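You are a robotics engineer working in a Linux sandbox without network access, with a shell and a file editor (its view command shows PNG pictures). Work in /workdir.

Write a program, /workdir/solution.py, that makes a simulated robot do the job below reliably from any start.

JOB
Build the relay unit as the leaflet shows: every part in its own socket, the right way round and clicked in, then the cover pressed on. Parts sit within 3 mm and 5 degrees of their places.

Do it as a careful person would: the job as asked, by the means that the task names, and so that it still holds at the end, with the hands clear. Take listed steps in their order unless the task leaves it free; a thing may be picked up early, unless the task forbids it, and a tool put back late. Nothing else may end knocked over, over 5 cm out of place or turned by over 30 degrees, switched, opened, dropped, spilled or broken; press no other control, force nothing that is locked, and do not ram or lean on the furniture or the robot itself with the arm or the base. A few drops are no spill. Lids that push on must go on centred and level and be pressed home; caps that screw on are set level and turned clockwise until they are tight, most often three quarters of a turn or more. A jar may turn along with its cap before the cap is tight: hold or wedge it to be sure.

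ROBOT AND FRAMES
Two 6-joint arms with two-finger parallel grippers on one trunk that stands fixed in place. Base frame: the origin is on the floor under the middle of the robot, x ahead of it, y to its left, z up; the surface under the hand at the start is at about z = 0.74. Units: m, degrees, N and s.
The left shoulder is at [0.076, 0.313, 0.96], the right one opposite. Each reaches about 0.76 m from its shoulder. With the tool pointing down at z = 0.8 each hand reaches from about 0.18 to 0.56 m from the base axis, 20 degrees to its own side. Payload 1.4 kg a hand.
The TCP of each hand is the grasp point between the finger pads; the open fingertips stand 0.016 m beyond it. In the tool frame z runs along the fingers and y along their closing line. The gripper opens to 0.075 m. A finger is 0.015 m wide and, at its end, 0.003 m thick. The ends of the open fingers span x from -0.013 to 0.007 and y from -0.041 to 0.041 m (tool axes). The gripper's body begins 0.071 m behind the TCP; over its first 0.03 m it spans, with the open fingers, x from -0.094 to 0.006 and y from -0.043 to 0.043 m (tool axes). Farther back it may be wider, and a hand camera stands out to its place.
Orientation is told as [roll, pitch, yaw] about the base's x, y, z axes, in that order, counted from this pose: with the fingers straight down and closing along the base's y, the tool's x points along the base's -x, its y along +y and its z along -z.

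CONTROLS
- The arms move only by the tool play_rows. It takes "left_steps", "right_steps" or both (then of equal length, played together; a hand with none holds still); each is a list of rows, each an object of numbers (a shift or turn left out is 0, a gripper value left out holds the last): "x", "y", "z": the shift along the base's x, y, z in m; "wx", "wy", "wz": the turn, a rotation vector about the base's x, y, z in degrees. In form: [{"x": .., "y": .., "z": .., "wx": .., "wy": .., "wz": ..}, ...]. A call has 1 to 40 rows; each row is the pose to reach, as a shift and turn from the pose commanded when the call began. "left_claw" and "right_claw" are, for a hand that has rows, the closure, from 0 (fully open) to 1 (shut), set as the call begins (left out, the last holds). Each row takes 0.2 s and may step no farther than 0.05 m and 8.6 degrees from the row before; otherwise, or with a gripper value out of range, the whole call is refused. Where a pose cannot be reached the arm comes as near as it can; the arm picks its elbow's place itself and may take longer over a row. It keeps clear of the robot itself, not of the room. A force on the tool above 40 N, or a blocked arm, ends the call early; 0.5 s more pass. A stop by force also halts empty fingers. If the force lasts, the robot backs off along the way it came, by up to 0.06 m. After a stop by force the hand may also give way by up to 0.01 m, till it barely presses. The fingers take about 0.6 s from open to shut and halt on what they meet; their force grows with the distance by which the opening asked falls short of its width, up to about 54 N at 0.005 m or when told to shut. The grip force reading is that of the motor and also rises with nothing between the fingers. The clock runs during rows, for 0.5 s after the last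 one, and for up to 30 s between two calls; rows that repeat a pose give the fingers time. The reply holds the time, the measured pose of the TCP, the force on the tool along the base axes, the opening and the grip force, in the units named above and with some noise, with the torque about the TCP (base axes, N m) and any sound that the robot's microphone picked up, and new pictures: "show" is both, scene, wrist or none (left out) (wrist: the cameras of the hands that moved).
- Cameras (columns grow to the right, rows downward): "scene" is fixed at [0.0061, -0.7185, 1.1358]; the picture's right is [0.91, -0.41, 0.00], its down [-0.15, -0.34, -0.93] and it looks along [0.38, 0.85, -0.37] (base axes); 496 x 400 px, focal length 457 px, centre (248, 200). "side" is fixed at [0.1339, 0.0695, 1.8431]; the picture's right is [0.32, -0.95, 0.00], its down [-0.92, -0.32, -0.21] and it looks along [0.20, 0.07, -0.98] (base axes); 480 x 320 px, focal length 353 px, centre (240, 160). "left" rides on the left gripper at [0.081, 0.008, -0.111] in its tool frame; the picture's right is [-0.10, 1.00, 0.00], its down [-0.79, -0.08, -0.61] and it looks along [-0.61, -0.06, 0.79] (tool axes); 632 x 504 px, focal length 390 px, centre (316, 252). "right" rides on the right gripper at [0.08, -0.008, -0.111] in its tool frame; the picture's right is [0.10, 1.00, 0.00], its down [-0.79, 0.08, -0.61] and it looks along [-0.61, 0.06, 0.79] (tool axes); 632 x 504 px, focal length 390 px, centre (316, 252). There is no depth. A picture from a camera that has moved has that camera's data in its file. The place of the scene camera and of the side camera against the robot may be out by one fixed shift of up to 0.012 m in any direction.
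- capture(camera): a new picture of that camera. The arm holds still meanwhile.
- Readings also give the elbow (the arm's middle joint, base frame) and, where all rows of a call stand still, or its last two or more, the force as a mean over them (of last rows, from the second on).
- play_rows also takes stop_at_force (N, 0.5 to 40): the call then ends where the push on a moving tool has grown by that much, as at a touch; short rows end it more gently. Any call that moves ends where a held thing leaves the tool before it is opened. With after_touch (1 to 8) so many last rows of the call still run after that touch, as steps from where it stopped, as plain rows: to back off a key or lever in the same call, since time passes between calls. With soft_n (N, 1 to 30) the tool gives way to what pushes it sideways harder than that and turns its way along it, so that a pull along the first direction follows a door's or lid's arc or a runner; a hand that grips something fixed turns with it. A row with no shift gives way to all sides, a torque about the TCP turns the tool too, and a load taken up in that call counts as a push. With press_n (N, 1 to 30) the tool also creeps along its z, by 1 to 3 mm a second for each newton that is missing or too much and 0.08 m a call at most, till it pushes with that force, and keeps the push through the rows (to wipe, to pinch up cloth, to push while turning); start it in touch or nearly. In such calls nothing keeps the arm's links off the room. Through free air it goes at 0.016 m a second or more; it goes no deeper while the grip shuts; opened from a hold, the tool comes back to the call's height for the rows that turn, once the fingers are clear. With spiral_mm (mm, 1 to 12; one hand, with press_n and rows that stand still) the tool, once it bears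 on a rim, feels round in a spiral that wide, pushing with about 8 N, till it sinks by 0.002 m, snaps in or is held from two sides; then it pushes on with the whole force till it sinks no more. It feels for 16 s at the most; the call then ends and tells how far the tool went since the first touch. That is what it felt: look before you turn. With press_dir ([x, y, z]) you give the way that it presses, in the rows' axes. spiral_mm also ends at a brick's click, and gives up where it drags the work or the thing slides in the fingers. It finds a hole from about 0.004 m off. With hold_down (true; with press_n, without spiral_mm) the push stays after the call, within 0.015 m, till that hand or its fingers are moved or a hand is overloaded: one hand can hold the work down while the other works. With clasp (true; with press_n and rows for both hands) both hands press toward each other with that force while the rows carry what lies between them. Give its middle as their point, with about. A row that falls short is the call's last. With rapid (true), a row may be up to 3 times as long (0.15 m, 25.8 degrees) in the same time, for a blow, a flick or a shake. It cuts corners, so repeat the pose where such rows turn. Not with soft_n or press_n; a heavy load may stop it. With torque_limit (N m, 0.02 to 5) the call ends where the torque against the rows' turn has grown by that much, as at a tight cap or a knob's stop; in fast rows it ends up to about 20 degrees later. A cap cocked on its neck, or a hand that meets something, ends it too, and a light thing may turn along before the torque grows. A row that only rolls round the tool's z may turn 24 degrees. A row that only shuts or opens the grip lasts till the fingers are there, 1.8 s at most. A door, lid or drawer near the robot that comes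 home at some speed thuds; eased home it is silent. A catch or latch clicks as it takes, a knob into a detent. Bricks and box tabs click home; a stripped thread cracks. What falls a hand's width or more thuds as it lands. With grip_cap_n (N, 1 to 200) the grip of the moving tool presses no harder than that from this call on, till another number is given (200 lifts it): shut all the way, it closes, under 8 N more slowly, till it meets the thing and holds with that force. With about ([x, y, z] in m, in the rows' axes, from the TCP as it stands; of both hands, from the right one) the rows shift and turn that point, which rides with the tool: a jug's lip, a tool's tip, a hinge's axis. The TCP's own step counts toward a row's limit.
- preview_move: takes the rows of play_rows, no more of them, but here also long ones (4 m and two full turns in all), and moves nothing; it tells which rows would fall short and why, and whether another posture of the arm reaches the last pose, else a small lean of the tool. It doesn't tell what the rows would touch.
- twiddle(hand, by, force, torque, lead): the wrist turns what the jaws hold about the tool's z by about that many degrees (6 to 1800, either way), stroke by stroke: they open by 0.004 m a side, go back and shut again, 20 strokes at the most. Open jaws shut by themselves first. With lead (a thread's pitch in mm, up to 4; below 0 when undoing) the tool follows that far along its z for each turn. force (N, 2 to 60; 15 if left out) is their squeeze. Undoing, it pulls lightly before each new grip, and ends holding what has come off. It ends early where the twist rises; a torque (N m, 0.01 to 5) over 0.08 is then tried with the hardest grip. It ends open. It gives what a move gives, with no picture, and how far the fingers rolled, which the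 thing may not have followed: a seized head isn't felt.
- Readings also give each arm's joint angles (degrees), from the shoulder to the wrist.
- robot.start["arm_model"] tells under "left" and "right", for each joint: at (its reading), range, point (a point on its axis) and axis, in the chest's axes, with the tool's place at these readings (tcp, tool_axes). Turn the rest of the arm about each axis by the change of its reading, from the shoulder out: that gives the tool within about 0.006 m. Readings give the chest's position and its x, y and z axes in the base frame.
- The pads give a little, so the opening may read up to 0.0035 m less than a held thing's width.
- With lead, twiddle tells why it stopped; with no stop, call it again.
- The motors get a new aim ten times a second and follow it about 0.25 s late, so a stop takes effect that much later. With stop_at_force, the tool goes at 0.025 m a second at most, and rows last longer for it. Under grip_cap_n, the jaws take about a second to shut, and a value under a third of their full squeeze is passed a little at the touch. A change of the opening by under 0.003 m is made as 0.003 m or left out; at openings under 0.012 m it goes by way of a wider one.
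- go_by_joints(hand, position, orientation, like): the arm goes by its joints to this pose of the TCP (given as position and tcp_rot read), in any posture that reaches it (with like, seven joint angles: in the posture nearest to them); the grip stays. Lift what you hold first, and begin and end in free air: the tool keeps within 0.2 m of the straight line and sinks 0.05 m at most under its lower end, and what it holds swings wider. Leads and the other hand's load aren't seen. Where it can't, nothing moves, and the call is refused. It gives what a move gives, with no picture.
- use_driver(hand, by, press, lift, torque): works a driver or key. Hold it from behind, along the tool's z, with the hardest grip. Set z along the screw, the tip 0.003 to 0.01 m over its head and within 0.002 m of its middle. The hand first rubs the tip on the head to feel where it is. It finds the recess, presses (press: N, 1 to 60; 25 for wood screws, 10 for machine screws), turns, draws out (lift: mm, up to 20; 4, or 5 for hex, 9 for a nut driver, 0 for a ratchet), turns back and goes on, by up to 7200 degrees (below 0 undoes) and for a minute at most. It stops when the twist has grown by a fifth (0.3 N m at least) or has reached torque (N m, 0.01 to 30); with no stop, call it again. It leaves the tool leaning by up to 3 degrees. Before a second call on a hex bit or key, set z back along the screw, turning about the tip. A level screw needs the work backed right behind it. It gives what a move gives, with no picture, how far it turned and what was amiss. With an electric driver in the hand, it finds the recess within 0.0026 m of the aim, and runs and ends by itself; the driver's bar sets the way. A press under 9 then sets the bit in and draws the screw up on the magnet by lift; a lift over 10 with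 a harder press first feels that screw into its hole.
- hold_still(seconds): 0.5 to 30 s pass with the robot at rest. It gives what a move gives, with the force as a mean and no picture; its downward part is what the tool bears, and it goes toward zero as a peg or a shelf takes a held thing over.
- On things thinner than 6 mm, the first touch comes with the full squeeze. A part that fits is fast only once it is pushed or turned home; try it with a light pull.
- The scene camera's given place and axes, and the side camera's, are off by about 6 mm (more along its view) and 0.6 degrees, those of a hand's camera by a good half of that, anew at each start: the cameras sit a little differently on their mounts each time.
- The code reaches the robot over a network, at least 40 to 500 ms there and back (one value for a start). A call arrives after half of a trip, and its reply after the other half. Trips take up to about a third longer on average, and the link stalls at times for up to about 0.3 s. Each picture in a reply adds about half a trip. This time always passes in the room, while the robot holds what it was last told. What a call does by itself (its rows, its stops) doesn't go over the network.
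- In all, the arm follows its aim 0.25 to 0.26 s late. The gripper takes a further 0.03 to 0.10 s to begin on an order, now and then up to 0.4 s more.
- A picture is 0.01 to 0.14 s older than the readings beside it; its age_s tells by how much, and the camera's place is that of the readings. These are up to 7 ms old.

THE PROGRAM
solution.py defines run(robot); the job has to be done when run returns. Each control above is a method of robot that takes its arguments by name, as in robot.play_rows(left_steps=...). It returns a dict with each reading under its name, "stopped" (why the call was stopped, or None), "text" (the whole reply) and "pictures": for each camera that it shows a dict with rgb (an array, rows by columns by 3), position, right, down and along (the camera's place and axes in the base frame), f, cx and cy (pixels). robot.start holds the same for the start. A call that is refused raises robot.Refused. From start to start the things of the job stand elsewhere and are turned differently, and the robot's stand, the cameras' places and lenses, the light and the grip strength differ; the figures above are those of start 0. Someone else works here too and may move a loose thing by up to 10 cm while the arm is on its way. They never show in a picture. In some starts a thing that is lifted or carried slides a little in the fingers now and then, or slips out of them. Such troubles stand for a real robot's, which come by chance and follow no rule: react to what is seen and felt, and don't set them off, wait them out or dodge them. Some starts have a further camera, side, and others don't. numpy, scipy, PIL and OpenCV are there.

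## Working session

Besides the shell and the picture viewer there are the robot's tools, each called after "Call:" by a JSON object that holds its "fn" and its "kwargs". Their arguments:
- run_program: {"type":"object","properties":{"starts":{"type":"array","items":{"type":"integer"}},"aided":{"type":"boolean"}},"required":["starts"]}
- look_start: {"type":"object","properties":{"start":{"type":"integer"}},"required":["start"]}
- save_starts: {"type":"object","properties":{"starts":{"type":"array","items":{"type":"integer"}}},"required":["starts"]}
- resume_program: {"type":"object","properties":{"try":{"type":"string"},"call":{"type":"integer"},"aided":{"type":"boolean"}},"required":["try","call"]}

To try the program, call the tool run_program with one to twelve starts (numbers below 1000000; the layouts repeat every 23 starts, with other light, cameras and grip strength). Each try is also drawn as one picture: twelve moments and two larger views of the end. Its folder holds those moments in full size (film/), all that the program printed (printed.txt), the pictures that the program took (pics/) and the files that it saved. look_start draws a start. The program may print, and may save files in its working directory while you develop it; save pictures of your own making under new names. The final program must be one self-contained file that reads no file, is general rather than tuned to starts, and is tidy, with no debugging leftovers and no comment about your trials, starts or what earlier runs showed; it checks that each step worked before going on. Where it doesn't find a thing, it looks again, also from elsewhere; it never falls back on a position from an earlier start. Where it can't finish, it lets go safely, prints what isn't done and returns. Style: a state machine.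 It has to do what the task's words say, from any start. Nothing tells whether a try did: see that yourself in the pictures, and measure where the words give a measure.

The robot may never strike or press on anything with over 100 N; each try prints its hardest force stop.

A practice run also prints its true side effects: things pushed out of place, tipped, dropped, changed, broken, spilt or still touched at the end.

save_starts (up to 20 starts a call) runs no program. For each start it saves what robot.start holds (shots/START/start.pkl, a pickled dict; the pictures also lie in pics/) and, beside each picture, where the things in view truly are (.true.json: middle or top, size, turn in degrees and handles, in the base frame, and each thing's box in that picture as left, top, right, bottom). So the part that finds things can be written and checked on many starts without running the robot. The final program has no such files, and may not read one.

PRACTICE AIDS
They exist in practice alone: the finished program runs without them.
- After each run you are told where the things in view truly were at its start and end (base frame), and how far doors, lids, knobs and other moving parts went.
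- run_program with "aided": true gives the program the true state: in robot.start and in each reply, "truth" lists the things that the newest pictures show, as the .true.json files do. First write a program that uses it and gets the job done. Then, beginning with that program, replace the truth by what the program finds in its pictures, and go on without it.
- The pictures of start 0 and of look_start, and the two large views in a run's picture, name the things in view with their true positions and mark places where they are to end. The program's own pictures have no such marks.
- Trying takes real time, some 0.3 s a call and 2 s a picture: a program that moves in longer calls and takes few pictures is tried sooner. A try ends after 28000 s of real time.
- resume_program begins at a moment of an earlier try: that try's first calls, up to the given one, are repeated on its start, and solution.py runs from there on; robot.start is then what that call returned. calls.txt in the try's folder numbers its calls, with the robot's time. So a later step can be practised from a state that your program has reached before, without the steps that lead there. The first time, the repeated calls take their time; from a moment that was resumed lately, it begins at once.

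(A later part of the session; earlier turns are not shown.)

```bash
cd /workdir; cat src/m_job.py
```

```text
from l_hand import *

# ----------------------------------------------------------------------------- the job

BOARD_SEAT, COVER_SEAT = shift(z=23.8), shift(z=0.2)
PATIENCE = 150
# How far beyond its seat, as the camera sees it, a thing is aimed after each push that fails.
BIASES = (0.0, 0.0, 1.5, -1.5, 3.0, -3.0)
# Direction from the shoulder, reach, height over the bench and outward lean of the hand for each survey picture.
SURVEY = [(25, 260, 220, 0), (-5, 260, 220, 0), (-45, 260, 220, 0), (-30, 420, 190, 8), (-5, 420, 190, 8),
          (15, 420, 190, 8), (10, 260, 220, 0)]


class Step:
    """One line of the leaflet: a kind of thing and its seat, which for the board is in the nest and else on the board."""

    def __init__(self, kind, place):
        self.kind, self.place = kind, place
        self.failures, self.poor_eyes, self.bias = [], [], np.zeros(3)
        self.troubles = self.misses = self.detours = self.searches = 0


def leaflet_steps():
    return ([Step(BOARD, BOARD_SEAT)]
            + [Step(RELAYS[colour], shift(x, 0, 1.2)) for colour, x in zip(RELAY_COLOURS, COLUMNS)]
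            + [Step(FUSES[colour], shift(x, 39, 1.2)) for colour, x in zip(FUSE_COLOURS, COLUMNS)]
            + [Step(BLOCK, shift(x, -42, 1.2)) for x in COLUMNS]
            + [Step(SINK, shift(0, -41, 1.2)), Step(RADIO, shift(0, 39, 1.2)), Step(COVER, COVER_SEAT)])


class Job:
    """A state machine: each state is a method that returns the next one."""

    def __init__(self, robot):
        self.scene = Scene()
        self.rig = Hands(robot, self.scene)
        self.arms = self.rig.arms
        self.steps, self.patience = leaflet_steps(), PATIENCE
        self.base = self.thing = self.plan = self.origin = None

    def work(self):
        state = self.survey
        while state and self.patience > -20:
            self.patience -= 1
            try:
                state = state()
            except (Trouble, ValueError) as trouble:
                print(f"{state.__name__}: {trouble}")
                state = self.recover
        print("Not done: " + ", ".join(step.kind.name for step in self.steps) if self.steps else "The relay unit is built.")

    # ---- helpers

    @property
    def step(self):
        return self.steps[0]

    @property
    def seat(self):
        return moved(self.base.pose @ self.step.place, self.step.bias)

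    @property
    def holder(self):
        return next((arm for arm in self.arms.values() if arm.held), None)

    def misfit(self, thing):
        """How far a thing's foot is beside its seat at the worst corner, and how high over it."""
        corners = np.array([(x, y, 0) for x in (-1, 1) for y in (-1, 1)]) * (thing.kind.shape.high - thing.kind.shape.low) / 2
        misses = [carry(inverse(self.seat @ twin) @ thing.pose, corners) - corners for twin in thing.kind.twins]
        return min((np.abs(miss[:, :2]).max(), miss[:, 2].mean()) for miss in misses)

    def candidates(self):
        return [thing for thing in self.scene.things if thing.kind is self.step.kind]

    def planner(self, thing, care=1.0):
        return Planner(self.scene, self.arms, thing, self.base.pose @ self.step.place, self.step, care)

    def plan_for(self, thing):
        """The plan for a thing where it lies; if there is none, one with narrower margins after the pick."""
        picks = self.planner(thing).picks(thing.pose)
        plans = (self.planner(thing, care).plan(picks) for care in (1.0, 0.6, 0.3))
        return next((plan for plan in plans if plan.arm), Plan())

    def shun(self, arm, grasp):
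        """Note that a grasp did not get the thing to its seat."""
        self.step.failures += [(arm.name, self.seat @ twin @ grasp.pose) for twin in self.thing.kind.twins]

    def fit_base(self, view):
        self.rig.fit_thing(self.base, view, 2.0, 0.5, 0.65)
        if self.step.kind is not BOARD:
            self.scene.fixtures["nest"].pose = self.base.pose @ inverse(BOARD_SEAT)

    def sight_seat(self, arm):
        """Find the held thing and its seat in one picture; the board hides its seat from the hand that holds it."""
        view = self.rig.look(arm)
        self.rig.fit_held(arm, view, 0.7, 2.0)
        self.fit_base(self.rig.side_view(arm, self.thing) if self.step.kind is BOARD else view)

    def lift(self, arm, by):
        goal = arm.within_reach(moved(arm.tool, by))
        for _ in range(3):
            self.rig.line(arm, goal, 7)
            say("lifted", arm.tool[:3, 3] - goal[:3, 3])  # dev
            if apart(arm.tool, goal)[0] < 11:
                break

    # ---- states

    def survey(self):
        """Look the bench over with both hands, each time from a little elsewhere."""
        views, aside = [], 5 * self.step.searches
        self.step.searches += 1
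        for arm in (self.arms["right"], self.arms["left"]):
            self.rig.set_opening(arm, 0)
            for azimuth, reach, height, tilt in SURVEY:
                foot = shift(*shoulder(arm.name)[:2], TABLE + height - aside) @ spin(2, (azimuth + aside) * SIDE[arm.name])
                self.rig.travel(arm, foot @ shift(reach) @ spin(1, 180 - tilt))
                views.append(self.rig.look(arm))
        if not (all(self.scene.find_nest(views, name) for name in SIDE) and self.scene.find_fixtures(views)):
            raise Trouble("the nest or the leaflet was not found")
        self.scene.find_board(views)
        self.scene.find_cover(views)
        for radius, view in itertools.product((250, 450), sorted(views, key=lambda view: view.pose[2, 3])):
            self.scene.find_parts(view, view.pose[:3, 3], radius, False)
        self.base = self.scene.fixtures["nest"]
        return self.choose

    def choose(self):
        if not self.steps or self.patience < 0:
            return self.finish
        things = self.candidates()
        if not things:
            return self.search

        def effort(thing):
            return min(self.plan_for(thing).cost, 30) + 30 * (thing.kind.small and thing.mistakable)

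        self.thing = min(things, key=effort) if len(things) > 1 else things[0]
        return self.inspect

    def inspect(self):
        """Look at the chosen thing from near by, until it is clear how it lies."""
        thing, scene = self.thing, self.scene
        try:
            view = self.rig.view_of(thing.middle, 170 if thing.kind.small else 280, self.step.poor_eyes[-3:])
        finally:
            for other in scene.things:
                if other is thing or (other.kind.small and other.kind.colour == thing.kind.colour
                                      and np.linalg.norm(other.middle - thing.middle) < 20):
                    scene.forget(other)
        if not thing.kind.small:
            self.rig.fit_thing(thing, view, 4, 3)
            scene.rest(thing, view)
            scene.things.append(thing)
            return self.pick
        for tray in scene.trays_near(thing.middle):
            if not scene.follow_tray(tray, view):
                scene.find_tray(tray, self.rig.view_of(tray.middle, 340))
        scene.find_parts(view, thing.middle, 25, True)
        found = [part for part in scene.things if np.linalg.norm(part.middle - thing.middle) < 25 and part.kind is thing.kind]
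        if not found:
            self.step.poor_eyes.append(view.pose[:3, 3])
            found = scene.confirm(thing, view)
        scene.refresh(view)
        if not found:
            return self.choose
        self.thing = part = min(found, key=lambda part: np.linalg.norm(part.middle - thing.middle))
        eyes = [view.pose[:3, 3]]
        trace("first", view, part.kind.shape, part.pose, part.lead, part.guesses[0].quality)  # dev
        say("first", part.lead, part.guesses[0].quality, part.pose[2, :3], part.middle)  # dev
        while len(eyes) < 4 and (part.lead < 200 or part.guesses[0].quality < 0.8):
            view = self.rig.view_of(part.middle, 170, eyes)
            eyes.append(view.pose[:3, 3])
            scene.review(part, view)
            trace("review", view, part.kind.shape, part.pose, part.lead, part.guesses[0].quality)  # dev
            say("review", part.lead, part.guesses[0].quality, part.pose[2, :3])  # dev
        return self.pick if part.plausible and part.kind is thing.kind else self.choose

    def pick(self):
        thing, rig, planner = self.thing, self.rig, self.planner(self.thing)
        plan, twist, lying = self.plan_for(thing), np.eye(4), None
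        if plan.cost > planner.detour_cost():
            rough = planner.rough_pick(thing.pose)
            if plan.cost > rough.cost:
                plan, twist, lying = rough, inverse(thing.pose) @ rough.pose, thing.pose
        if not plan.arm:
            return self.drag
        arm, grasp = plan.arm, plan.grasp
        goal = thing.pose @ twist @ grasp.pose
        back = way_out(goal)
        say("plan", arm.name, plan.state, plan.cost, "tilt", 180 - slant(goal), "grasp", grasp.cost, grasp.width, apart(twist, np.eye(4))[1])  # dev

        def locate():
            view = rig.look(arm)
            rig.fit_thing(thing, view, (2, 2, 1), (1.5, 1.5, 3))
            self.scene.rest(thing, view)
            return thing.pose @ twist @ grasp.pose

        rig.set_opening(arm, planner.pick_costs(arm, thing.pose @ twist, grasp[None], lying)[1][0])
        height = 14 if thing.kind.small else 24
        rig.travel(arm, moved(goal, (height + 16) * back))
        goal = rig.close_in(arm, locate(), locate, back, height, 1.0)
        low = gripper_points(goal[None], arm.opening)[0, :, 2].min() - carry(thing.pose, thing.kind.skin)[:, 2].min()
        touch_down = 2.5 * (low < 1.5)
        rig.line(arm, shift(z=-touch_down) @ goal, 3, 0.0 if touch_down else 0.8)
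        for _ in range(2):
            say("down", carry(arm.tool, TIP) - carry(goal, TIP), touch_down)  # dev
            if touch_down or np.linalg.norm(carry(arm.tool, TIP) - carry(goal, TIP)) < 1.6:
                break
            rig.approach(arm, goal, back)
        self.plan, self.origin = plan, thing.pose @ twist
        thing.pose = self.origin
        rig.take(arm, thing, grasp, 4.5)
        self.step.misses = 0
        self.lift(arm, 30 * back)
        return self.hold

    def drag(self):
        """Rake a part that can't be taken where it lies to a better place."""
        thing, rig = self.thing, self.rig
        plan = self.planner(thing).drag(thing.pose) if thing.kind.small else None
        if plan is None:
            raise Trouble(f"there is no way to take the {thing.kind.name}")
        arm, goal, pull = plan
        offset = goal[:3, 3] - thing.middle
        above = UP * (carry(thing.pose, thing.kind.skin)[:, 2].max() + 6 - carry(goal, TIP)[2])
        say("drag", arm.name, "tilt", 180 - slant(goal), pull, carry(goal, TIP) - thing.middle, arm.angles(goal))  # dev

        def locate():
            view = rig.look(arm)
            rig.fit_thing(thing, view, (2, 2, 1), (1.5, 1.5, 3))
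            self.scene.rest(thing, view)
            return frame(goal[:3, :3], thing.middle + offset)

        rig.set_opening(arm, 0)
        rig.travel(arm, moved(goal, above + 18 * UP))
        start = locate()
        for _ in range(2):
            rig.line(arm, moved(start, above), 4, 0.8)
        rig.line(arm, start, 4, 0.0)
        self.step.failures.append((arm.name, start))
        rig.rake(arm, start, pull, 1.5 if above[2] > 10 else 4.0)
        say("dragged", arm.force, carry(arm.tool, TIP) - carry(start, TIP))  # dev
        self.scene.hints.append((thing.kind.colour, thing.middle))
        thing.pose = moved(thing.pose, 0.8 * (carry(arm.tool, TIP) - carry(start, TIP)) * (1, 1, 0))
        self.lift(arm, 35 * UP)
        return self.choose

    def hold(self):
        """See how the thing sits in the fingers, and decide what to do with it."""
        arm, thing, planner = self.holder, self.thing, self.planner(self.thing, 0.2)
        quality = self.rig.fit_held(arm, self.rig.look(arm), 2.0, 6.0)
        if thing.kind.small and (quality < 0.55 or arm.opening > arm.grasp.width + 0.7 or thing.lead < 100 - 50 * self.step.detours):
            return self.put_aside
        handed_over = self.plan.arm not in (arm, None)
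        self.plan = planner.plan([(arm, arm.grasp[None], np.zeros(1))])
        if handed_over and self.plan.state != "insert":
            self.shun(arm, arm.grasp)
        say("plan", arm.name, self.plan.state, self.plan.cost, planner.least_cost())  # dev
        if not self.plan.arm or self.patience < 0 or self.plan.cost > planner.detour_cost():
            return self.put_aside
        return {"insert": self.insert, "hand over": self.hand_over, "set down": self.set_down}[self.plan.state]

    def hand_over(self):
        """Pass the thing to the other hand; a part that the other hand can't take is laid down, to be looked at anew."""
        thing, rig, plan = self.thing, self.rig, self.plan
        giver, taker, offset = plan.arm, rig.other(plan.arm), np.eye(4)

        def locate():
            nonlocal offset
            offset = rig.fit_meeting(giver, taker, offset)
            thing.pose = inverse(offset) @ thing.pose
            return thing.pose @ plan.taker.pose

        rig.travel(giver, plan.pose @ giver.grasp.pose)
        goal = thing.pose @ plan.taker.pose
        back = -goal[:3, 2]
        rig.set_opening(taker, plan.taker.opened(9))
        rig.travel(taker, moved(goal, 50 * back))
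        waiting = taker.tool
        try:
            goal = locate()
            for height in (22, 0):
                goal = rig.close_in(taker, goal, locate, back, height, 1.0)
                if np.linalg.norm(carry(goal, TIP) + height * back - carry(taker.tool, TIP)) > 5:
                    raise Trouble("the hands did not meet")
            rig.take(taker, thing, plan.taker, 1.0)
        except Trouble as trouble:
            say("TROUBLE", rig.robot.n, "meeting", trouble)  # dev
            self.shun(taker, plan.taker)
            rig.set_opening(taker, plan.taker.opened(9))
            rig.line(taker, waiting, 8)
            if not thing.kind.small or giver.emptied:
                raise
            print(f"hand_over: {trouble}")
            return self.put_aside
        self.step.misses = 0
        rig.let_go(giver, 8)
        rig.line(giver, giver.tool @ shift(z=-50), 8)
        rig.travel(giver, giver.home)
        return self.hold

    def set_down(self):
        rig, plan, arm = self.rig, self.plan, self.plan.arm
        back = way_out(plan.pose @ arm.grasp.pose)
        self.step.detours += 0.5
        rig.travel(arm, moved(plan.pose @ arm.grasp.pose, 30 * UP))
        rig.fit_held(arm, rig.look(arm), 1.0, 3.0)
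        rig.approach(arm, moved(plan.pose @ arm.grasp.pose, 10 * UP), UP)
        rig.line(arm, moved(plan.pose @ arm.grasp.pose, -3 * UP), 3, 0.0)
        rig.let_go(arm, 14)
        self.lift(arm, 35 * back)
        return self.choose

    def insert(self):
        """Lower the held thing onto its seat, until it stands in the middle of it."""
        thing, rig, arm, kind = self.thing, self.rig, self.plan.arm, self.thing.kind
        twin = min(kind.twins, key=lambda twin: apart(self.seat @ twin, self.plan.pose)[1])

        def locate():
            self.sight_seat(arm)
            return self.seat @ twin @ arm.grasp.pose

        rig.travel(arm, moved(self.seat @ twin @ arm.grasp.pose, (kind.depth + 22) * UP))
        sight = unit((thing.middle - (arm.tool @ inverse(arm.mount))[:3, 3]) * (1, 1, 0))
        self.step.bias = BIASES[self.step.misses % len(BIASES)] * sight
        if kind is BOARD:
            rig.view_of(self.seat[:3, 3], 230)
        goal = locate()
        for attempt in range(5):
            goal = rig.close_in(arm, goal, locate, UP, kind.depth + 6, 0.6)
            rig.line(arm, moved(goal, -2 * UP), 3, 0.0)
            goal = locate()
            beside, height = self.misfit(thing)
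            say("lowered", step_to(self.seat @ twin, thing.pose) / STEP_UNITS, beside, arm.force, rig.clicks)  # dev
            tolerance = (0.9 if kind.small else 2.0) + 0.2 * attempt
            if rig.clicks or beside < tolerance + 2 * (height < kind.depth - 2.5):
                return self.push
        raise Trouble(f"the {kind.name} did not find its seat")

    def push(self):
        """Press the thing in, lightly at first and harder only if it has found its way."""
        thing, rig, arm, step = self.thing, self.rig, self.plan.arm, self.step
        rig.lean(arm, thing.pose[:3, 3], 9)
        self.sight_seat(arm)
        beside, height = self.misfit(thing)
        say("leant", step_to(self.seat, thing.pose) / STEP_UNITS, arm.force)  # dev
        found = beside < 4 and height < thing.kind.catch + 2.7
        for newtons in (17, 23, 29):
            if found and thing.kind is not BOARD and (not rig.clicks or thing.kind is COVER):
                rig.lean(arm, thing.pose[:3, 3], newtons)
                say("pushed", newtons, arm.force, rig.clicks)  # dev
        if rig.clicks or (found and thing.kind is BOARD):
            return self.release
        rig.lean(arm, thing.pose[:3, 3], 0)
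        step.misses += 1
        if step.misses % 2 == 0:
            raise Trouble(f"the {thing.kind.name} did not go in")
        self.lift(arm, 22 * UP)
        return self.hold

    def release(self):
        """Let go of the seated thing, which is now a piece of the unit; the board, which doesn't click, is looked at."""
        thing, rig, arm = self.thing, self.rig, self.plan.arm
        rig.clicks = 0
        rig.lean(arm, thing.pose[:3, 3], 0)
        rig.let_go(arm, 6)
        if thing.kind is BOARD:
            self.lift(arm, 30 * UP)
            self.fit_base(rig.side_view(arm, thing))
            self.step.bias = np.zeros(3)
            say("seated", step_to(self.seat, thing.pose) / STEP_UNITS)  # dev
            if max(self.misfit(thing)) > 2.2:
                raise Trouble("the board does not lie in the nest")
            self.base = thing
        else:
            self.base.kind = self.base.kind.joined(thing.kind, self.step.place)
            self.scene.things.remove(thing)
        self.steps, self.patience = self.steps[1:], PATIENCE
        self.scene.expect([step.kind for step in self.steps])
        if thing.kind is BOARD:
            return self.resurvey
        self.lift(arm, 42 * UP)
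        return self.choose

    def resurvey(self):
        """Look at what the board has hidden: its rest, and any part beside it."""
        if "rest" in self.scene.fixtures:
            view = self.rig.view_of(self.scene.fixtures["rest"].middle, 340)
            self.scene.find_tray(self.scene.fixtures["rest"], view)
            self.scene.refresh(view)
        return self.choose

    def search(self):
        """Look for the present step's thing: where it was last, at hints and parts of its colour, and all over the mat."""
        kind, scene, step = self.step.kind, self.scene, self.step
        last = scene.last_seen.get(kind.colour or kind, scene.fixtures["nest"].middle)
        alike = [thing for thing in scene.things if kind.small and thing.kind.colour == kind.colour]
        grid = [np.array((x, y, TABLE)) for x in range(290 - 65 * (step.searches % 2), 800, 130)
                for y in range(-480 - 45 * (step.searches % 4), 601, 180) if scene.on_mat((x, y)) > -30]
        spots = [last, last] + [thing.middle for thing in alike] + sorted(grid, key=lambda spot: np.linalg.norm(spot - last))
        views, followed = [], []
        while spots:
            hint = scene.hint(kind.colour) if views and len(followed) < 12 else None
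            if hint is not None and sum(np.linalg.norm(hint - old) < 40 for old in followed) < 3:
                followed.append(hint)
                spots.insert(0, hint)
            spot = np.r_[spots.pop(0)[:2], TABLE]
            try:
                views.append(self.rig.view_of(spot, 230 if kind.small else 330, [view.pose[:3, 3] for view in views[-2:]]))
            except Trouble:
                continue
            for thing in [thing for thing in alike if np.linalg.norm(thing.middle - spot) < 30]:
                scene.forget(thing)
            if kind.small:
                scene.find_parts(views[-1], spot, 110, True)
            else:
                (scene.find_board if kind is BOARD else scene.find_cover)(views[-3:])
            scene.refresh(views[-1])
            if self.candidates():
                return self.choose
        step.searches += 1
        self.patience -= PATIENCE // 4
        raise Trouble(f"no {kind.name} is in sight")

    def recover(self):
        """Get the hands clear after a trouble, and go on from what they hold."""
        rig = self.rig
        if self.holder and rig.clicks:
            return self.release
        for arm in self.arms.values():
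            if arm.held and arm.emptied:
                self.scene.forget(arm.held)
                arm.held = None
            if not arm.held and arm.shut and arm.opening > 0.6:
                rig.set_opening(arm, min(OPEN, arm.opening + 10))
            if arm.tool[2, 3] < TABLE + 90:
                if self.steps:
                    self.step.failures.append((arm.name, arm.tool))
                rig.lean(arm, arm.tool[:3, 3], 0)
                self.lift(arm, 35 * UP + (15 * (arm.tool[0, 3] < 350), 0, 0))
        if self.holder:
            self.step.troubles += 1
            return self.hold if self.step.troubles % 3 else self.put_aside
        if self.base is None:
            self.patience -= PATIENCE // 3
            return self.survey if self.patience > 0 else self.finish
        return self.choose

    def put_aside(self):
        """Lay the held thing down: a part on a free spot, however it sits in the fingers, a big thing where it was."""
        rig, thing, arm = self.rig, self.thing, self.holder
        if not thing.kind.small:
            self.plan = Plan(0, arm, arm.grasp, "set down", self.origin)
            return self.set_down
        spot = min(self.planner(thing).free_spots(), key=lambda spot: abs(np.linalg.norm(spot - shoulder(arm.name)) - 440))
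        x, y, _ = spot - shoulder(arm.name)
        goal = shift(*spot) @ spin(2, math.degrees(math.atan2(y, x))) @ spin(1, 180) @ shift(*-TIP)
        self.step.detours += 1
        rig.travel(arm, moved(goal, 55 * UP))
        rig.line(arm, moved(goal, -6 * UP), 5, 0.0)
        rig.let_go(arm, 20)
        self.lift(arm, 45 * UP)
        self.scene.forget(thing)
        return self.choose

    def finish(self):
        for arm in self.arms.values():
            self.rig.travel(arm, arm.home)


def run(robot):
    Job(robot).work()
```

```bash
cd /workdir; cat src/j_plan.py
```

```text
from i_reach import *

# ----------------------------------------------------------------------------- choosing grasps

LEAST_OPENING = 12.5


class Grasps:
    """Ways to hold a thing: the tool's pose in its frame, the number of the grip, its width, touch and cost."""

    def __init__(self, kind, pose, grip):
        self.kind, self.pose, self.grip = kind, pose, grip
        self.width, self.touch, self.cost = np.zeros(len(grip)), np.zeros((len(grip), 3)), np.zeros(len(grip))
        for number, (axis, solid) in enumerate(kind.grips):
            own, size = grip == number, solid.high - solid.low
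            counts = np.where(np.arange(3) == axis, 1, np.clip(np.round(size), 3, 40)).astype(int)
            face = solid.low + size * (np.argwhere(np.ones(counts)) + 0.5) / counts
            x, _, z = np.moveaxis(carry_all(inverses(pose[own]), face), -1, 0)
            pad = np.clip(np.min([15.8 - z, 7.5 - x, (x + 17.3 - 0.89 * z) * 0.76, z + 12], 0) / 1.5, 0, 1) + 1e-9
            area = pad.mean(1) * size.prod() / size[axis]
            self.width[own], self.touch[own] = size[axis], pad @ face / pad.sum(1, keepdims=True)
            self.cost[own] = (35 if kind.small else 150) / area

    def __getitem__(self, index):
        some = copy.copy(self)
        for name in ("pose", "grip", "width", "touch", "cost"):
            setattr(some, name, getattr(self, name)[index])
        return some

    def opened(self, by):
        return np.clip(self.width + by, LEAST_OPENING, OPEN)


@functools.lru_cache(maxsize=None)
def grasps_of(kind):
    poses, grips = [], []
    for number, (axis, solid) in enumerate(kind.grips):
        size, first, second = solid.high - solid.low, (axis + 1) % 3, (axis + 2) % 3
        counts = np.where(np.arange(3) == axis, 1, np.clip(np.round(size / 3.2), 2, 8) + 1).astype(int)
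        tips = np.array(list(itertools.product(*(np.linspace(low, high, count) if count > 1 else [(low + high) / 2]
                                                 for low, high, count in zip(solid.low, solid.high, counts)))))
        for angle, flip in itertools.product(range(0, 360, 15), (0, 180)):
            rot = (spin(axis, angle) @ frame(np.eye(3)[:, [second, axis, first]]) @ spin(2, flip))[:3, :3]
            poses += [frame(rot, tip - rot @ TIP) for tip in tips]
            grips += [number] * len(tips)
    grasps = Grasps(kind, np.array(poses), np.array(grips))
    grasps = grasps[grasps.cost < 1.8]
    skin = np.concatenate([solid.skin(3 if kind.small else 8) for solid in kind.solids])
    room = [gripper_distance(carry_all(inverses(some.pose), skin), some.width + 2.2).min(1)
            for some in (grasps[i:i + 200] for i in range(0, len(grasps.cost), 200))]
    return grasps[np.concatenate(room) > 1.0]


def way_out(poses):
    """The direction in which the tool leaves a thing on the bench: between upward and backward."""
    return unit(UP - poses[..., :3, 2])


def pair_room(giver, takers, least):
    """How far two grippers stay from each other while one takes a thing over, if that is more than least."""
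    local = inverse(giver.pose) @ takers.pose
    room = np.where(local[:, 2, 2] < 0.65, 8.0, 0.0)
    for theirs, own, gap in ((0, 9, 0), (0, 0, 0), (8, 0, 0), (0, 9, 12), (8, 0, -12), (0, 9, 30), (8, 0, -30)):
        left = np.nonzero(room >= least)[0]
        poses = shift(z=max(-gap, 0)) @ local[left] @ shift(z=-max(gap, 0))
        widths = takers[left].opened(own) if own else takers.width[left]
        width = giver.opened(theirs) if theirs else giver.width
        gaps = gripper_distance(gripper_points(poses, widths), width) - CLOUD_PLAY
        if gap == 0:
            gaps = np.minimum(gaps, gripper_distance(gripper_points(inverses(poses), width), widths) - CLOUD_PLAY)
        room[left] = np.minimum(room[left], gaps.min(1, initial=8.0))
    return room


class Plan:
    """An arm's grasp of a thing, the state that follows, the pose to bring the thing to, and the other arm's grasp."""

    def __init__(self, cost=np.inf, arm=None, grasp=None, state=None, pose=None, taker=None):
        self.cost, self.arm, self.grasp, self.state, self.pose, self.taker = cost, arm, grasp, state, pose, taker


class Planner:
    """Finds the cheapest way to get one thing into its seat.

    It shuns the step's failures, and each time the thing was laid down makes the next dearer; with less care it takes
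    narrower margins.
    """

    HAND_OVER, SET_DOWN, DETOUR = 1.5, 2.5, 9.0
    MEETING_TURNS = np.array([spin(2, yaw) @ spin(0, roll) @ spin(1, pitch) for yaw in range(-45, 46, 15)
                              for roll in range(-45, 46, 15) for pitch in range(0, 360, 15)])

    def __init__(self, scene, arms, thing, seat, step, care):
        self.scene, self.arms, self.kind, self.seat = scene, arms, thing.kind, seat
        self.failures, self.toll, self.care = step.failures, 6 * step.detours, care
        self.solids = FURNITURE + scene.solids([thing])
        self.grasps = grasps_of(self.kind)
        self.known = {}

    def remember(self, key, make):
            self.known[key] = make()

    def shunned(self, arm, poses):
        return sum(3 * np.exp(-(np.linalg.norm(poses[:, :3, 3] - pose[:3, 3], axis=1) / 60) ** 2
                              - np.square(poses[:, :3, :3] - pose[:3, :3]).sum((1, 2)) / 0.3)
                   for name, pose in self.failures if name == arm.name)

    def posture(self, arm, poses, backs, care):
        """Cost of the arm's posture and of its camera's view, at poses and on the way there."""
        eye = unit(poses[:, :3, :3] @ (inverse(arm.mount)[:3, 3] - TIP))
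        costs = np.maximum(arm.strain(poses, care), arm.strain(moved(poses, backs), care) / 2)
        costs += 14 * np.maximum(0.65 - eye[:, 2], 0) ** 2 + self.shunned(arm, poses)
        return np.where(poses[:, 2, 2] < -0.5, costs + 2.5 * (1 + poses[:, 2, 2]), np.inf)

    def pick_costs(self, arm, pose, grasps, lying=None):
        """Cost of taking the thing from a pose, or of setting it down there, by each grasp, and how far to open.

        If it is lying otherwise, the closing fingers have to turn it into that pose.
        """
        poses, spans = pose @ grasps.pose, grasps.width
        if lying is not None:
            spans = 2 * np.abs(carry_all(inverses(poses) @ lying, self.kind.skin)[..., 1]).max(1)
        costs, openings = self.posture(arm, poses, 30 * way_out(poses), self.care) + grasps.cost, np.zeros(len(poses))
        solids = self.solids + [solid.at(pose if lying is None else lying) for solid in self.kind.solids]
        good = np.nonzero(np.isfinite(costs))[0]
        costs[good] += tight(arm.room(moved(poses[good], 2.2 * UP), grasps.width[good], self.solids, 6.0), 1.2) / 2
        good = np.nonzero(np.isfinite(costs))[0]
        extra = np.full(len(good), np.inf)
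        for by in (14, 9, 6):
            some = np.nonzero(extra > (4 / by) ** 2)[0]
            places, opened = poses[good[some]], np.clip(spans[good[some]] + by, LEAST_OPENING, OPEN)
            rooms = [arm.room(moved(places, 2.2 * UP + gap * way_out(places)), opened, solids, 6.0) for gap in (0, 14)]
            cost = tight(np.minimum(*rooms), 1.2) / 2 + (4 / by) ** 2
            better = cost < extra[some]
            extra[some[better]], openings[good[some[better]]] = cost[better], opened[better]
        costs[good] += extra
        return costs, openings

    def place_costs(self, arm, grasps, care):
        """Cost of putting the thing into its seat by each grasp, and the seat's twin that has this cost."""
        table = []
        for twin in self.kind.twins:
            poses = self.seat @ twin @ grasps.pose
            lever = np.linalg.norm(grasps.touch[:, :2], axis=1) / (0.4 * self.kind.radius)
            costs = self.posture(arm, poses, (self.kind.depth + 22) * UP, care) + grasps.cost + lever ** 2
            costs += np.maximum(arm.softness(poses) - 4.2, 0) ** 2
            for openings, lift in ((grasps.width, 0), (grasps.opened(6), 0), (grasps.opened(6), 14)):
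                good = np.nonzero(np.isfinite(costs))[0]
                room = arm.room(moved(poses[good], lift * UP), openings[good], self.solids, 8.0)
                costs[good] += tight(room, 1.2, care) / 2
            table.append(costs)
        return np.min(table, 0), np.argmin(table, 0)

    def meeting(self, arm, giver, taker):
        """Cost and pose of the thing at which the other arm can take it over."""
        other = self.arms[OTHER[arm.name]]
        across = unit(SIDE[arm.name] * (taker.pose[:3, 2] - giver.pose[:3, 2]))
        square = unit(np.cross(across, giver.pose[:3, 0] + 0.3 * giver.pose[:3, 1]))
        turns = self.MEETING_TURNS @ frame([square, across, np.cross(square, across)]) @ shift(*-self.kind.shape.middle)
        poses = np.concatenate([shift(x, y, TABLE + z) @ turns for x, y, z in (
            (330, 0, 80), (330, 0, 130), (330, 0, 190), (400, 0, 130), (340, 70, 130), (340, -70, 130))])
        costs = (poses[:, 2, 3] - TABLE) / 400
        for hand, grasp, back in ((arm, giver, 0), (other, taker, 0), (arm, giver, 50), (other, taker, 60)):
            good = np.nonzero(np.isfinite(costs))[0]
            costs[good] += hand.strain(poses[good] @ grasp.pose @ shift(z=-back)) / 2
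        good = np.argsort(costs)[:min(250, np.isfinite(costs).sum())]
        if len(good) == 0:
            return np.inf, None
        own, theirs = poses[good] @ giver.pose, poses[good] @ taker.pose
        room = np.min([arm.room(own, giver.opened(8), self.solids, 40), other.room(theirs, taker.opened(9), self.solids, 40),
                       clearance(carry_all(poses[good], self.kind.skin), 0.0, self.solids, 40),
                       limb_room(arm, own, other, theirs)], 0)
        costs = costs[good] + tight(room, 14) / 2
        return costs.min(), poses[good[costs.argmin()]]

    def takers(self, arm):
        """Grasps by which an arm can insert the thing, and their costs; those that leave little margin cost more."""
        def make():
            costs = self.place_costs(arm, self.grasps, max(self.care, 0.3))[0]
            chosen = varied(self.grasps, costs, 300, 3.0)
            marginal = [np.isinf(self.place_costs(arm, self.grasps[chosen], care)[0]) for care in (0.6, 1.0)]
            return self.grasps[chosen], costs[chosen] + 3 * sum(marginal)

        return self.remember(arm.name, make)

    def hand_over(self, arm, grasp):
        """The cheapest hand-overs from a grasp, as (cost without the meeting, taker) pairs; the cameras' rays should cross."""
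        def make():
            other = self.arms[OTHER[arm.name]]
            takers, costs = self.takers(other)
            own, theirs = (unit((poses @ inverse(hand.mount))[..., :3, 3] - self.kind.shape.middle)
                           for hand, poses in ((arm, grasp.pose), (other, takers.pose)))
            room = pair_room(grasp, takers, 1.3 * self.care)
            costs = costs + self.HAND_OVER + 1.5 * tight(room, 1.3, self.care) + 2 * (theirs @ own) ** 4
            return [(costs[k], takers[k]) for k in varied(takers, costs, 5, 1e3)]

        return self.remember((arm.name, np.round(grasp.pose, 2).tobytes()), make)

    def onward(self, starts, best):
        """The cheapest plan that inserts or hands over, for (arm, grasps, costs so far) triples, if it beats best."""
        pairs = []
        for arm, grasps, costs in starts:
            ends, twins = self.place_costs(arm, grasps, self.care)
            i = np.argmin(costs + ends)
            if costs[i] + ends[i] < best.cost:
                best = Plan(costs[i] + ends[i], arm, grasps[i], "insert", self.seat @ self.kind.twins[twins[i]])
        for arm, grasps, costs in starts:
            least = self.takers(self.arms[OTHER[arm.name]])[1].min(initial=np.inf) + self.HAND_OVER
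            for i in varied(grasps, costs, 120, 3.0):
                if costs[i] + least < min([best.cost] + [pair.cost + 1 for pair in pairs]):
                    pairs += [Plan(costs[i] + cost, arm, grasps[i], "hand over", None, taker)
                              for cost, taker in self.hand_over(arm, grasps[i])]
        for plan in sorted(pairs, key=lambda pair: pair.cost)[:60]:
            if plan.cost + 0.3 < best.cost:
                key = (plan.arm.name, np.round(np.r_[plan.grasp.pose[:3, :3], plan.taker.pose[:3, :3]] * 9).astype(int).tobytes())
                cost, _ = self.remember(key, lambda: self.meeting(plan.arm, plan.grasp, plan.taker))
                plan.cost += cost
                best = min(best, plan, key=lambda one: one.cost)
        return best

    def picks(self, pose, lying=None):
        """For each arm that can take the thing from a pose: the arm, its grasps and their costs."""
        def make():
            some = self.grasps[(pose @ self.grasps.pose)[:, 2, 2] < -0.5]
            tips = gripper_points(pose @ some.pose, some.width)[:, CLOUD[:, 2] > 12, 2].min(1)
            rise = np.maximum(carry(pose, self.kind.skin)[:, 2].min() - tips, 0)
            upward = pose[2, :3] - (some.pose[:, :3, 1] @ pose[2, :3])[:, None] * some.pose[:, :3, 1]
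            some = Grasps(self.kind, moved(some.pose, rise[:, None] * upward), some.grip)
            return some[some.cost < 5]

        grasps, starts = self.remember(np.round(pose[2, :3] + 2, 4).tobytes(), make), []
        for arm in self.arms.values():
            costs = self.pick_costs(arm, pose, grasps, lying)[0]
            good = np.isfinite(costs)
            if good.any():
                starts.append((arm, grasps[good], costs[good]))
        return starts

    def least_cost(self):
        return min(self.takers(arm)[1].min(initial=np.inf) for arm in self.arms.values())

    def detour_cost(self):
        """What it costs to put a part aside and begin anew with it."""
        return self.least_cost() + self.DETOUR + self.toll if self.kind.small else np.inf

    def rough_pick(self, pose):
        """The cheapest pick that only serves to move the thing; the fingers may turn it, into the plan's pose."""
        best, level = Plan(), levelled(self.kind, pose, range(6))
        for degrees in (0, 10, -10, 20, -20, 30, -30):
            square = turned(self.kind, level, spin(2, degrees)[:3, :3])
            for arm, grasps, costs in self.picks(square, pose):
                axes = np.array([axis for axis, _ in self.kind.grips])[grasps.grip]
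                slope = np.degrees(np.arcsin(np.abs(pose[2, axes])))
                costs = costs + (degrees / 12) ** 2 + (slope / 12) ** 2 + self.detour_cost()
                best = min(best, Plan(costs.min(), arm, grasps[costs.argmin()], "move", square), key=lambda plan: plan.cost)
        return best

    def ways_to_go(self, places, obstacles):
        """Cost of dragging a part on from some places, round the obstacles, until it lies within easy reach."""
        x, y = np.mgrid[200:880:10, -650:651:10]
        lines = np.stack([x, y, 0 * x], -1).reshape(-1, 1, 3) + (places[0, 2] + np.array([[0], [15], [30]])) * UP
        room = clearance(lines, 0.7 * self.kind.radius, obstacles, 16.0).reshape(x.shape)
        reach = np.hypot(x - shoulder("left")[0], np.abs(y) - shoulder("left")[1])
        costs = (np.maximum(reach - 470, 0) + np.maximum(310 - x, 0) + 16 - room) / 8
        tolls, steps = 3 * (room < 0) + np.maximum(reach - 620, 0) / 200, np.hypot(*np.mgrid[-1:2, -1:2]) / 3
        for _ in range(50):
            costs = np.minimum(costs, ndimage.grey_erosion(costs, structure=-steps) + tolls)
        return ndimage.map_coordinates(costs, ((places[:, :2] - (x.min(), y.min())) / 10).T, order=1, mode="nearest")

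    def pulls(self, pose):
        """Shifts along the bench that bring a part nearer and into the open, the best first."""
        points, middle = carry(pose, self.kind.skin), carry(pose, self.kind.shape.middle)
        pulls = np.array([spin(2, angle)[:3, 0] * mm for angle in range(0, 360, 15) for mm in (24, 40, 60, 85, 110)])
        swept = points + UP * (1.5 + max(0, TABLE - points[:, 2].min()))
        obstacles, shares = self.solids[len(FURNITURE):], np.linspace(0.1, 1, 10)
        free = np.min([clearance(swept + share * pulls[:, None], 0.0, obstacles, 5.0) for share in shares], 0) > 0
        tall = [solid for solid in obstacles if solid.high[2] > middle[2]]
        room = np.min([clearance(swept + pulls[:, None], 0.0, tall, 16.0),
                       [self.scene.on_mat(point) - 10 for point in middle + pulls]], 0)
        costs = self.ways_to_go(middle + pulls, tall) + (16 - room) / 16 + np.linalg.norm(pulls, axis=1) / 150
        return sorted(zip(costs[free], pulls[free]), key=lambda pair: pair[0])

    def drag(self, pose):
        """The cheapest way to rake a part elsewhere with the shut fingers, as (arm, tool's pose, pull), or None.

        The fingertips go down behind the part, or else on its far edge, or else on its top.
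        """
        points, middle = carry(pose, self.kind.skin), carry(pose, self.kind.shape.middle)
        own, line = [solid.at(pose) for solid in self.kind.solids], middle + np.arange(25, 0, -0.25)[:, None] * UP
        top, low = line[np.argmax(clearance(line[:, None], 0.0, own, 1.0) < 0.5), 2], points[:, 2].min()
        grid = np.array(list(itertools.product(range(-40, 41, 10), [*range(-24, 40, 8), *range(40, 60, 2)], range(-110, 111, 10))))
        best, pulls = (np.inf, None), self.pulls(pose)[:30]
        for arm in self.arms.values():
            x, y, _ = middle - shoulder(arm.name)
            turns = spins(2, math.degrees(math.atan2(y, x)) + grid[:, 0]) @ spins(1, 180 - grid[:, 1]) @ spins(2, grid[:, 2])
            turns = moved(turns, -np.c_[(turns[:, :3, :3] @ TIP)[:, :2], gripper_points(turns, 0)[:, CLOUD[:, 2] > 12, 2].min(1)])
            poses = moved(turns, np.r_[middle[:2], top])
            good = np.nonzero(np.isfinite(arm.strain(poses, 0.3)))[0]
            good = good[arm.room(poses[good], 0, self.solids, 8.0) > 1.5]
            turns, slants = turns[good[::len(good) // 400 + 1]], np.abs(grid[good[::len(good) // 400 + 1], 1])
            for base, pull in pulls:
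                extent = ((middle - points) @ unit(pull)).max()
                for extra, back, height in ((0, extent + 7, low + 3), (0.5, extent + 2, max(top - 3, low + 3)), (1.5, 0, top)):
                    if base + extra > best[0]:
                        break
                    poses = moved(turns, np.r_[(middle - back * unit(pull))[:2], height])
                    stations = [poses, moved(poses, pull / 2), moved(poses, pull), moved(poses, 12 * UP)]
                    costs = np.max([arm.strain(places, 0.3) for places in stations], 0) / 3 + slants / 60
                    costs += base + extra + self.shunned(arm, poses)
                    good = np.nonzero(costs < best[0])[0]
                    costs[good] += tight(np.min([arm.room(places[good], 0, self.solids, 8.0) for places in stations], 0), 1.5) / 2
                    good, room = np.nonzero(costs < best[0])[0], 12.0
                    for share in np.linspace(0, 1, math.ceil(np.linalg.norm(pull) / 12) + 1)[1:]:
                        places = moved(poses[good], share * pull + (low + 2 - height) * UP)
                        room = np.minimum(room, arm.room(places, 0, self.solids[len(FURNITURE):], 12.0))
                    costs = costs[good] + tight(room, 5, 0.3) / 2
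                    if costs.min(initial=np.inf) < best[0]:
                        best = (costs.min(), (arm, poses[good[costs.argmin()]], pull))
        return best[1]

    def free_spots(self):
        """Places on the mat, within easy reach of both arms or of one, that have room round them."""
        points = np.array([(x, y, TABLE + 4) for x in range(280, 461, 15) for y in range(-330, 331, 15)
                           if self.scene.on_mat((x, y)) > 25 + self.kind.radius / 2], float)
        room = clearance(points[:, None], self.kind.radius, self.solids[len(FURNITURE):], 45.0)
        spots = []
        for x, y in ((310, 0), (350, 130), (350, -130)):
            costs = tight(room, 6) + (45 - room) / 25 + (np.hypot(points[:, 0] - x, points[:, 1] - y) / 110) ** 2
            if np.isfinite(costs).any() and all(np.linalg.norm(points[costs.argmin()] - spot) > 50 for spot in spots):
                spots.append(points[costs.argmin()])
        return spots

    def resting_places(self):
        """Poses to set the thing down in: the board askew on the housing's rim, anything else on the mat."""
        if self.kind is BOARD:
            return [self.seat @ shift(z=8.1) @ spin(2, side * yaw) for yaw in (45, 70, 90, 110, 135) for side in (-1, 1)]
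        poses = []
        for spot, stand, yaw in itertools.product(self.free_spots(), self.kind.stands, range(0, 360, 30)):
            pose = spin(2, yaw) @ RESTING[stand] @ shift(*-self.kind.shape.middle)
            poses.append(shift(spot[0], spot[1], TABLE - carry(pose, self.kind.shape.points)[:, 2].min()) @ pose)
        return poses

    def set_downs(self, starts, best):
        """The cheapest plan that sets the thing down to be taken anew, if it beats best."""
        options = []
        for pose in self.resting_places():
            for arm, grasps, costs in starts:
                chosen = varied(grasps, np.where((pose @ grasps.pose)[:, 2, 2] < -0.5, costs, np.inf), 25)
                if len(chosen):
                    totals = costs[chosen] + self.pick_costs(arm, pose, grasps[chosen])[0] / 2 + self.SET_DOWN + self.toll
                    options.append(Plan(totals.min(), arm, grasps[chosen[totals.argmin()]], "set down", pose))
        least = self.least_cost() + 0.5
        for plan in sorted(options, key=lambda option: option.cost)[:60]:
            if plan.cost + least < best.cost:
                rest = self.onward(self.picks(plan.pose), Plan(best.cost - plan.cost))
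                if rest.arm:
                    plan.cost += rest.cost
                    best = plan
        return best

    def plan(self, starts):
        best = self.set_downs(starts, self.onward(starts, Plan()))
        if best.state == "hand over":
            best.pose = self.meeting(best.arm, best.grasp, best.taker)[1]
        return best


def varied(grasps, costs, count, cell=6.0):
    """Numbers of the cheapest grasps, the best first, of which no two have the same turn and nearly the same place."""
    order = np.argsort(costs)[:np.isfinite(costs).sum()]
    keys = np.c_[np.round(grasps.pose[order, :3, 1:3].reshape(-1, 6) * 9), np.round(grasps.touch[order] / cell)]
    return order[np.sort(np.unique(keys, axis=0, return_index=True)[1])[:count]]
```

```bash
cd /workdir; cat src/i_reach.py; diff old/src_052/i_reach.py src/i_reach.py | head -60; grep -E "^ plan|^\[" runs/053_start260/log.txt | sed -n 1,200p | grep -A1 -E "hold|pick" | grep plan | head -50
```

```text
from h_scene import *

# ----------------------------------------------------------------------------- room to move

TIP = np.array([1.4, 0.0, 16.0])
BODY = [box(104, 116, -93, -59, -42), box(64, 64, -190, -93, -44), box(50, 56, -143, -93, 88), box(90, 26, -136, -112, 25)]
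# Balls that stand for the limbs: number of the link, place in it, radius.
LIMBS = ([(1, (0, 0, z), 48) for z in (140, 200, 264)] + [(2, (-55, 0, z), 42) for z in (50, 110, 170)]
         + [(3, (0, 0, 0), 45), (4, (0, 0, 0), 42), (6, (-42, 0, -85), 70), (6, (88, 0, -118), 38)])
LIMB_RADII = np.array([radius for _, _, radius in LIMBS], float)
FOREARM = slice(3, 8)


def gripper_cloud():
    """Points on the gripper, the play that each needs, and the side of the finger that carries it (0: none)."""
    rows = []
    for z in (16, 13, 9.5, 5.5, 1, -4, -10, -17, -25, -35, -47):
        front, back, inner, outer = (np.interp(-z, -FINGER[:, 0], column) for column in FINGER.T[1:])
        for x in np.linspace(back, front, min(6, math.ceil((front - back) / 4) + 1)):
            rows += [(x, side * y, z, 0.03 * (16 - z), side) for side in (-1, 1) for y in (inner, outer)]
    rows += [(*point, 3, 0) for solid in BODY for point in solid.skin(45)]
    rows += [(*point, 3, 0) for solid in BODY[::2] for point in solid.skin(15) if point[2] > solid.high[2] - 1]
    rows = np.array(rows, np.float32)
    return rows[:, :3], rows[:, 3], rows[:, 4]


CLOUD, CLOUD_PLAY, CLOUD_SIDE = gripper_cloud()


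def carry_all(poses, points):
    """carry for an array of poses."""
    poses = poses.astype(np.float32)
    return points.astype(np.float32) @ poses[:, :3, :3].transpose(0, 2, 1) + poses[:, None, :3, 3]


def inverses(poses):
    out = np.tile(np.eye(4), (len(poses), 1, 1))
    out[:, :3, :3] = poses[:, :3, :3].transpose(0, 2, 1)
    out[:, :3, 3:] = -out[:, :3, :3] @ poses[:, :3, 3:]
    return out


def moved(poses, offsets):
    out = poses.copy()
    out[..., :3, 3] += offsets
    return out


def gripper_points(poses, openings):
    spread = np.multiply.outer(np.broadcast_to(openings, len(poses)) / 2, CLOUD_SIDE).astype(np.float32)
    return carry_all(poses, CLOUD) + spread[..., None] * poses[:, None, :3, 1].astype(np.float32)


def gripper_distance(points, openings):
    """A lower bound of the distance from the gripper, for sets of points in its frame."""
    x, y, z = np.ascontiguousarray(np.moveaxis(points, -1, 0))
    y, depth = np.abs(y), 16 - z
    across = y - np.reshape(openings, (-1, 1)).astype(np.float32) / 2
    back, outer = np.minimum(-3.2 - 0.89 * depth, 36.3 - 1.65 * depth), np.maximum(2.1 + 0.175 * depth, 0.42 * depth - 4.8)
    least = functools.reduce(np.maximum, (-depth, depth - 78, x - 8, (back - x) * 0.76, -across, across - outer))
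    for solid in BODY:
        (left, _, low), (right, side, high) = solid.low.tolist(), solid.high.tolist()
        least = np.minimum(least, functools.reduce(np.maximum, (left - x, x - right, y - side, low - z, z - high)))
    return least


def limb_points(hand, joints):
    chain = links(hand, joints)
    return np.stack([chain[link][..., :3, :] @ (*place, 1) for link, place, _ in LIMBS], -2)


def strain(joints, care=1.0):
    """Cost of postures: none in the middle of the joints' ranges, infinite near their ends and with a straight elbow."""
    margins = np.minimum(joints - LOW_LIMIT, HIGH_LIMIT - joints)
    possible = (margins.min(-1) > 3 * care) & (joints[..., 2] > 20 + 12 * care)
    margins[..., 2] = np.minimum(margins[..., 2], (joints[..., 2] - 26) * 0.55)
    margins[..., 4] = (margins[..., 4] - 6) * 0.6
    return np.where(possible, (np.maximum(20 - margins, 0) ** 2).sum(-1) / 100, np.inf)


def tight(room, least, care=1.0):
    """Cost of having little room."""
    return np.where(room >= least * care, (1.3 * least / np.maximum(room, least / 3)) ** 2, np.inf)


class Arm:
    """One arm: its readings, the pose that it aims at, its camera's mount and what it holds."""

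    def __init__(self, name, calibration):
        self.name, self.calibration = name, calibration
        self.reading = self.aim = self.mount = None
        self.opening, self.shut, self.force, self.gain = OPEN, False, np.zeros(3), np.ones(3)
        self.held = self.grasp = None

    @property
    def tool(self):
        return self.calibration.true_pose(self.name, joints_for(self.name, self.reading))

    @property
    def home(self):
        return shift(280, SIDE[self.name] * 430, TABLE + 210) @ spin(2, SIDE[self.name] * 30) @ spin(1, 180)

    @property
    def emptied(self):
        """Whether the fingers have shut farther than the grasp allows."""
        return self.opening < max(self.grasp.width - 4.5, 0.6)

    def joints(self, poses):
        return joints_for(self.name, inverse(self.calibration.foot_error(self.name)) @ poses)

    def poses(self, joints):
        return self.calibration.foot_error(self.name) @ links(self.name, joints)[-1]

    def angles(self, poses):
        """The joint angles as the motors count them; the elbow's is straighter by the reach that the drift costs."""
        joints = self.joints(moved(poses, -self.calibration.drift(self.name))) - self.calibration.errors[self.name][:6]
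        loss = np.abs(self.calibration.outward_drift(self.name, joints[..., 0])) / (UPPER_ARM + FOREARM_LENGTH)
        span = np.minimum(np.cos(np.radians(joints[..., 2] - STRAIGHT) / 2) + loss, 1)
        joints[..., 2] = STRAIGHT + 2 * np.degrees(np.arccos(span))
        return joints

    def strain(self, poses, care=1.0):
        return strain(self.angles(poses), care)

    def within_reach(self, pose):
        """The pose, tipped about the fingertips as little as it takes to keep the joints off their ends."""
        x, y, _ = pose[:3, 3] - shoulder(self.name)
        foot = shift(*carry(pose, TIP)) @ spin(2, math.degrees(math.atan2(y, x)))
        poses = foot @ spins(1, np.array(sorted(range(-24, 25, 2), key=abs))) @ inverse(foot) @ pose
        angles = self.angles(poses)
        margins = np.minimum(angles - LOW_LIMIT, HIGH_LIMIT - angles)[:, 2:4] - (14, 3)
        return poses[np.minimum(margins.min(1), 0).argmax()]

    def softness(self, poses):
        """How many mm the arm gives for each newton that pushes up on the fingertips."""
        chain, tips = links(self.name, self.joints(poses)), poses[:, :3, :3] @ TIP + poses[:, :3, 3]
        levers = [np.cross(link[:, :3, axis], tips - link[:, :3, 3])[:, 2] for link, (axis, _) in zip(chain, JOINT_AXES)]
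        return (1 / JOINT_STIFFNESS) @ np.square(levers) / 1000

    def room(self, poses, openings, solids, far=15.0):
        """How far the gripper and the limbs stay from solids at each pose."""
        limbs = limb_points(self.name, self.joints(poses))[:, FOREARM]
        return np.minimum(clearance(gripper_points(poses, openings), CLOUD_PLAY, solids, far),
                          clearance(limbs, LIMB_RADII[FOREARM], solids, far))

    def load_room(self, poses, solids, far=15.0):
        """The same for the thing that is held."""
        if self.held is None:
            return np.full(len(poses), far)
        return clearance(carry_all(poses @ inverse(self.grasp.pose), self.held.kind.skin), 0.0, solids, far)

    def room_to(self, other, poses):
        """How far it stays from the other arm."""
        points = gripper_points(inverse(other.tool) @ poses, self.opening)
        grippers = (gripper_distance(points, other.opening) - CLOUD_PLAY).min(1)
        return np.minimum(grippers, limb_room(self, poses, other, other.tool[None]))

    def roomy_poses(self, pose, solids):
        """A few poses near a cramped one that have room round them."""
        steps = np.array([(*step, 0, 0) for step in itertools.product((0, -9, 9, -20, 20), repeat=4)])
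        poses = self.poses(self.joints(pose) + steps[np.argsort(np.linalg.norm(steps, axis=1), kind="stable")])
        room = np.minimum(self.room(poses, self.opening, solids, 30), self.load_room(poses, solids, 30))
        return poses[(room > 20) & np.isfinite(self.strain(poses))][:15:3]

    def courses(self, start, goal):
        """Ways by the joints from one pose to another, raised more and more, as functions of the share done."""
        first, last = self.joints(start), self.joints(goal)

        def course(lift, back, shares):
            poses = self.poses(first + shares[:, None] * (last - first))
            inward = unit((shoulder(self.name) - poses[:, :3, 3]) * (1, 1, 0))
            rise = lift * np.sin(math.pi / 2 * np.minimum(1, 4 * np.minimum(shares, 1 - shares)))
            return moved(poses, rise[:, None] * (UP + back * inward))

        return [functools.partial(course, 0, 0)] + [
            functools.partial(course, lift, back) for lift in (30, 70, 120) for back in (0, 0.5, 1.2)]

    def way(self, start, goal, groups, other, wanted):
        """Poses along a way that keeps the wanted room to each group of solids, except near its ends; or None.

        The first group is the trunk, which counts less strictly since the arm keeps clear of it by itself.
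        """
        shares, slack = np.linspace(0, 1, 61), np.array([[9.0]] + [[1.5]] * len(groups))
        for course in self.courses(start, goal):
            poses = course(shares)
            room = np.array([np.minimum(self.room(poses, self.opening, solids, 30), self.load_room(poses, solids, 30))
                             for solids in groups] + [self.room_to(other, poses)])
            gone, left = (np.linalg.norm(poses[:, :3, 3] - pose[:3, 3], axis=1) for pose in (start, goal))
            first, last = np.minimum(room[:, :1], wanted) - slack, np.minimum(room[:, -1:], wanted) - slack
            needed = np.minimum(wanted, np.minimum(first + gone * wanted / 150, last + left * wanted / 150))
            joints = self.angles(poses)
            low, high = np.min([LOW_LIMIT + 3, *joints[[0, -1]]], 0), np.max([HIGH_LIMIT - 3, *joints[[0, -1]]], 0)
            straightest = min(STRAIGHT + 1, *joints[[0, -1], 2] - 1)
            if (room >= needed).all() and (joints > low - 1).all() and (joints < high + 1).all() and joints[:, 2].min() > straightest:
                steps = np.array([apart(a, b) for a, b in zip(poses, poses[1:])]) / (34, 6.5)
                effort = np.r_[0, np.cumsum(np.maximum(steps.max(1), np.abs(np.diff(joints, axis=0)).max(1) / 9) + 1e-6)]
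                marks = np.linspace(0, effort[-1], math.ceil(effort[-1]) + 1)[1:]
                return list(course(np.interp(marks, effort, shares)))
        return None

    def viewpoints(self, point, distance, solids, earlier):
        """Tool poses from which the camera sees a point beyond the fingers, and their costs.

        Views from the earlier camera places cost more.
        """
        x, y, _ = point - shoulder(self.name)
        grid = np.array(list(itertools.product(range(-60, 61, 20), range(-30, 41, 10), range(-90, 91, 30), (1, 1.25, 1.6))))
        turns = spins(2, grid[:, 0]) @ spins(1, 180 - grid[:, 1]) @ spins(2, grid[:, 0] + grid[:, 2])
        turns = spin(2, math.degrees(math.atan2(y, x))) @ turns
        camera = inverse(self.mount)
        ray = camera[:3, :3] @ unit((0, -0.31, 1))
        sight = turns[:, :3, :3] @ ray
        eyes = point - sight * distance * grid[:, 3:]
        poses = moved(turns, eyes - turns[:, :3, :3] @ camera[:3, 3])
        costs = self.strain(poses) + 5 * (grid[:, 3] - 1) + 12 * (sight[:, 2] + 0.88) ** 2 + (grid[:, 2] / 150) ** 2
        for eye in earlier:
            costs += 5 * np.exp(-(np.linalg.norm(sight - unit(point - eye), axis=1) / 0.45) ** 2)
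        good = np.nonzero(np.isfinite(costs))[0]
        lines = point - sight[good, None] * np.linspace(12, 150, 30)[:, None]
        blocked = clearance(lines, 0.0, [solid for solid in solids if solid.distance(point[None])[0] > 3], 8.0) < 2
        return poses[good], costs[good] + 4 * blocked + tight(self.room(poses[good], self.opening, solids, 30), 14)


def limb_room(arm, poses, other, other_poses):
    """How far the limbs of two arms stay from each other and from the other gripper."""
    own, theirs = limb_points(arm.name, arm.joints(poses)), limb_points(other.name, other.joints(other_poses))
    gaps = np.linalg.norm(own[:, :, None] - theirs[:, None], axis=3) - LIMB_RADII - LIMB_RADII[:, None]
    gaps[:, -2:, -2:] = np.inf
    return gaps.min((1, 2)) - 15
21a22
>     rows += [(*point, 3, 0) for solid in BODY[::2] for point in solid.skin(15) if point[2] > solid.high[2] - 1]
```

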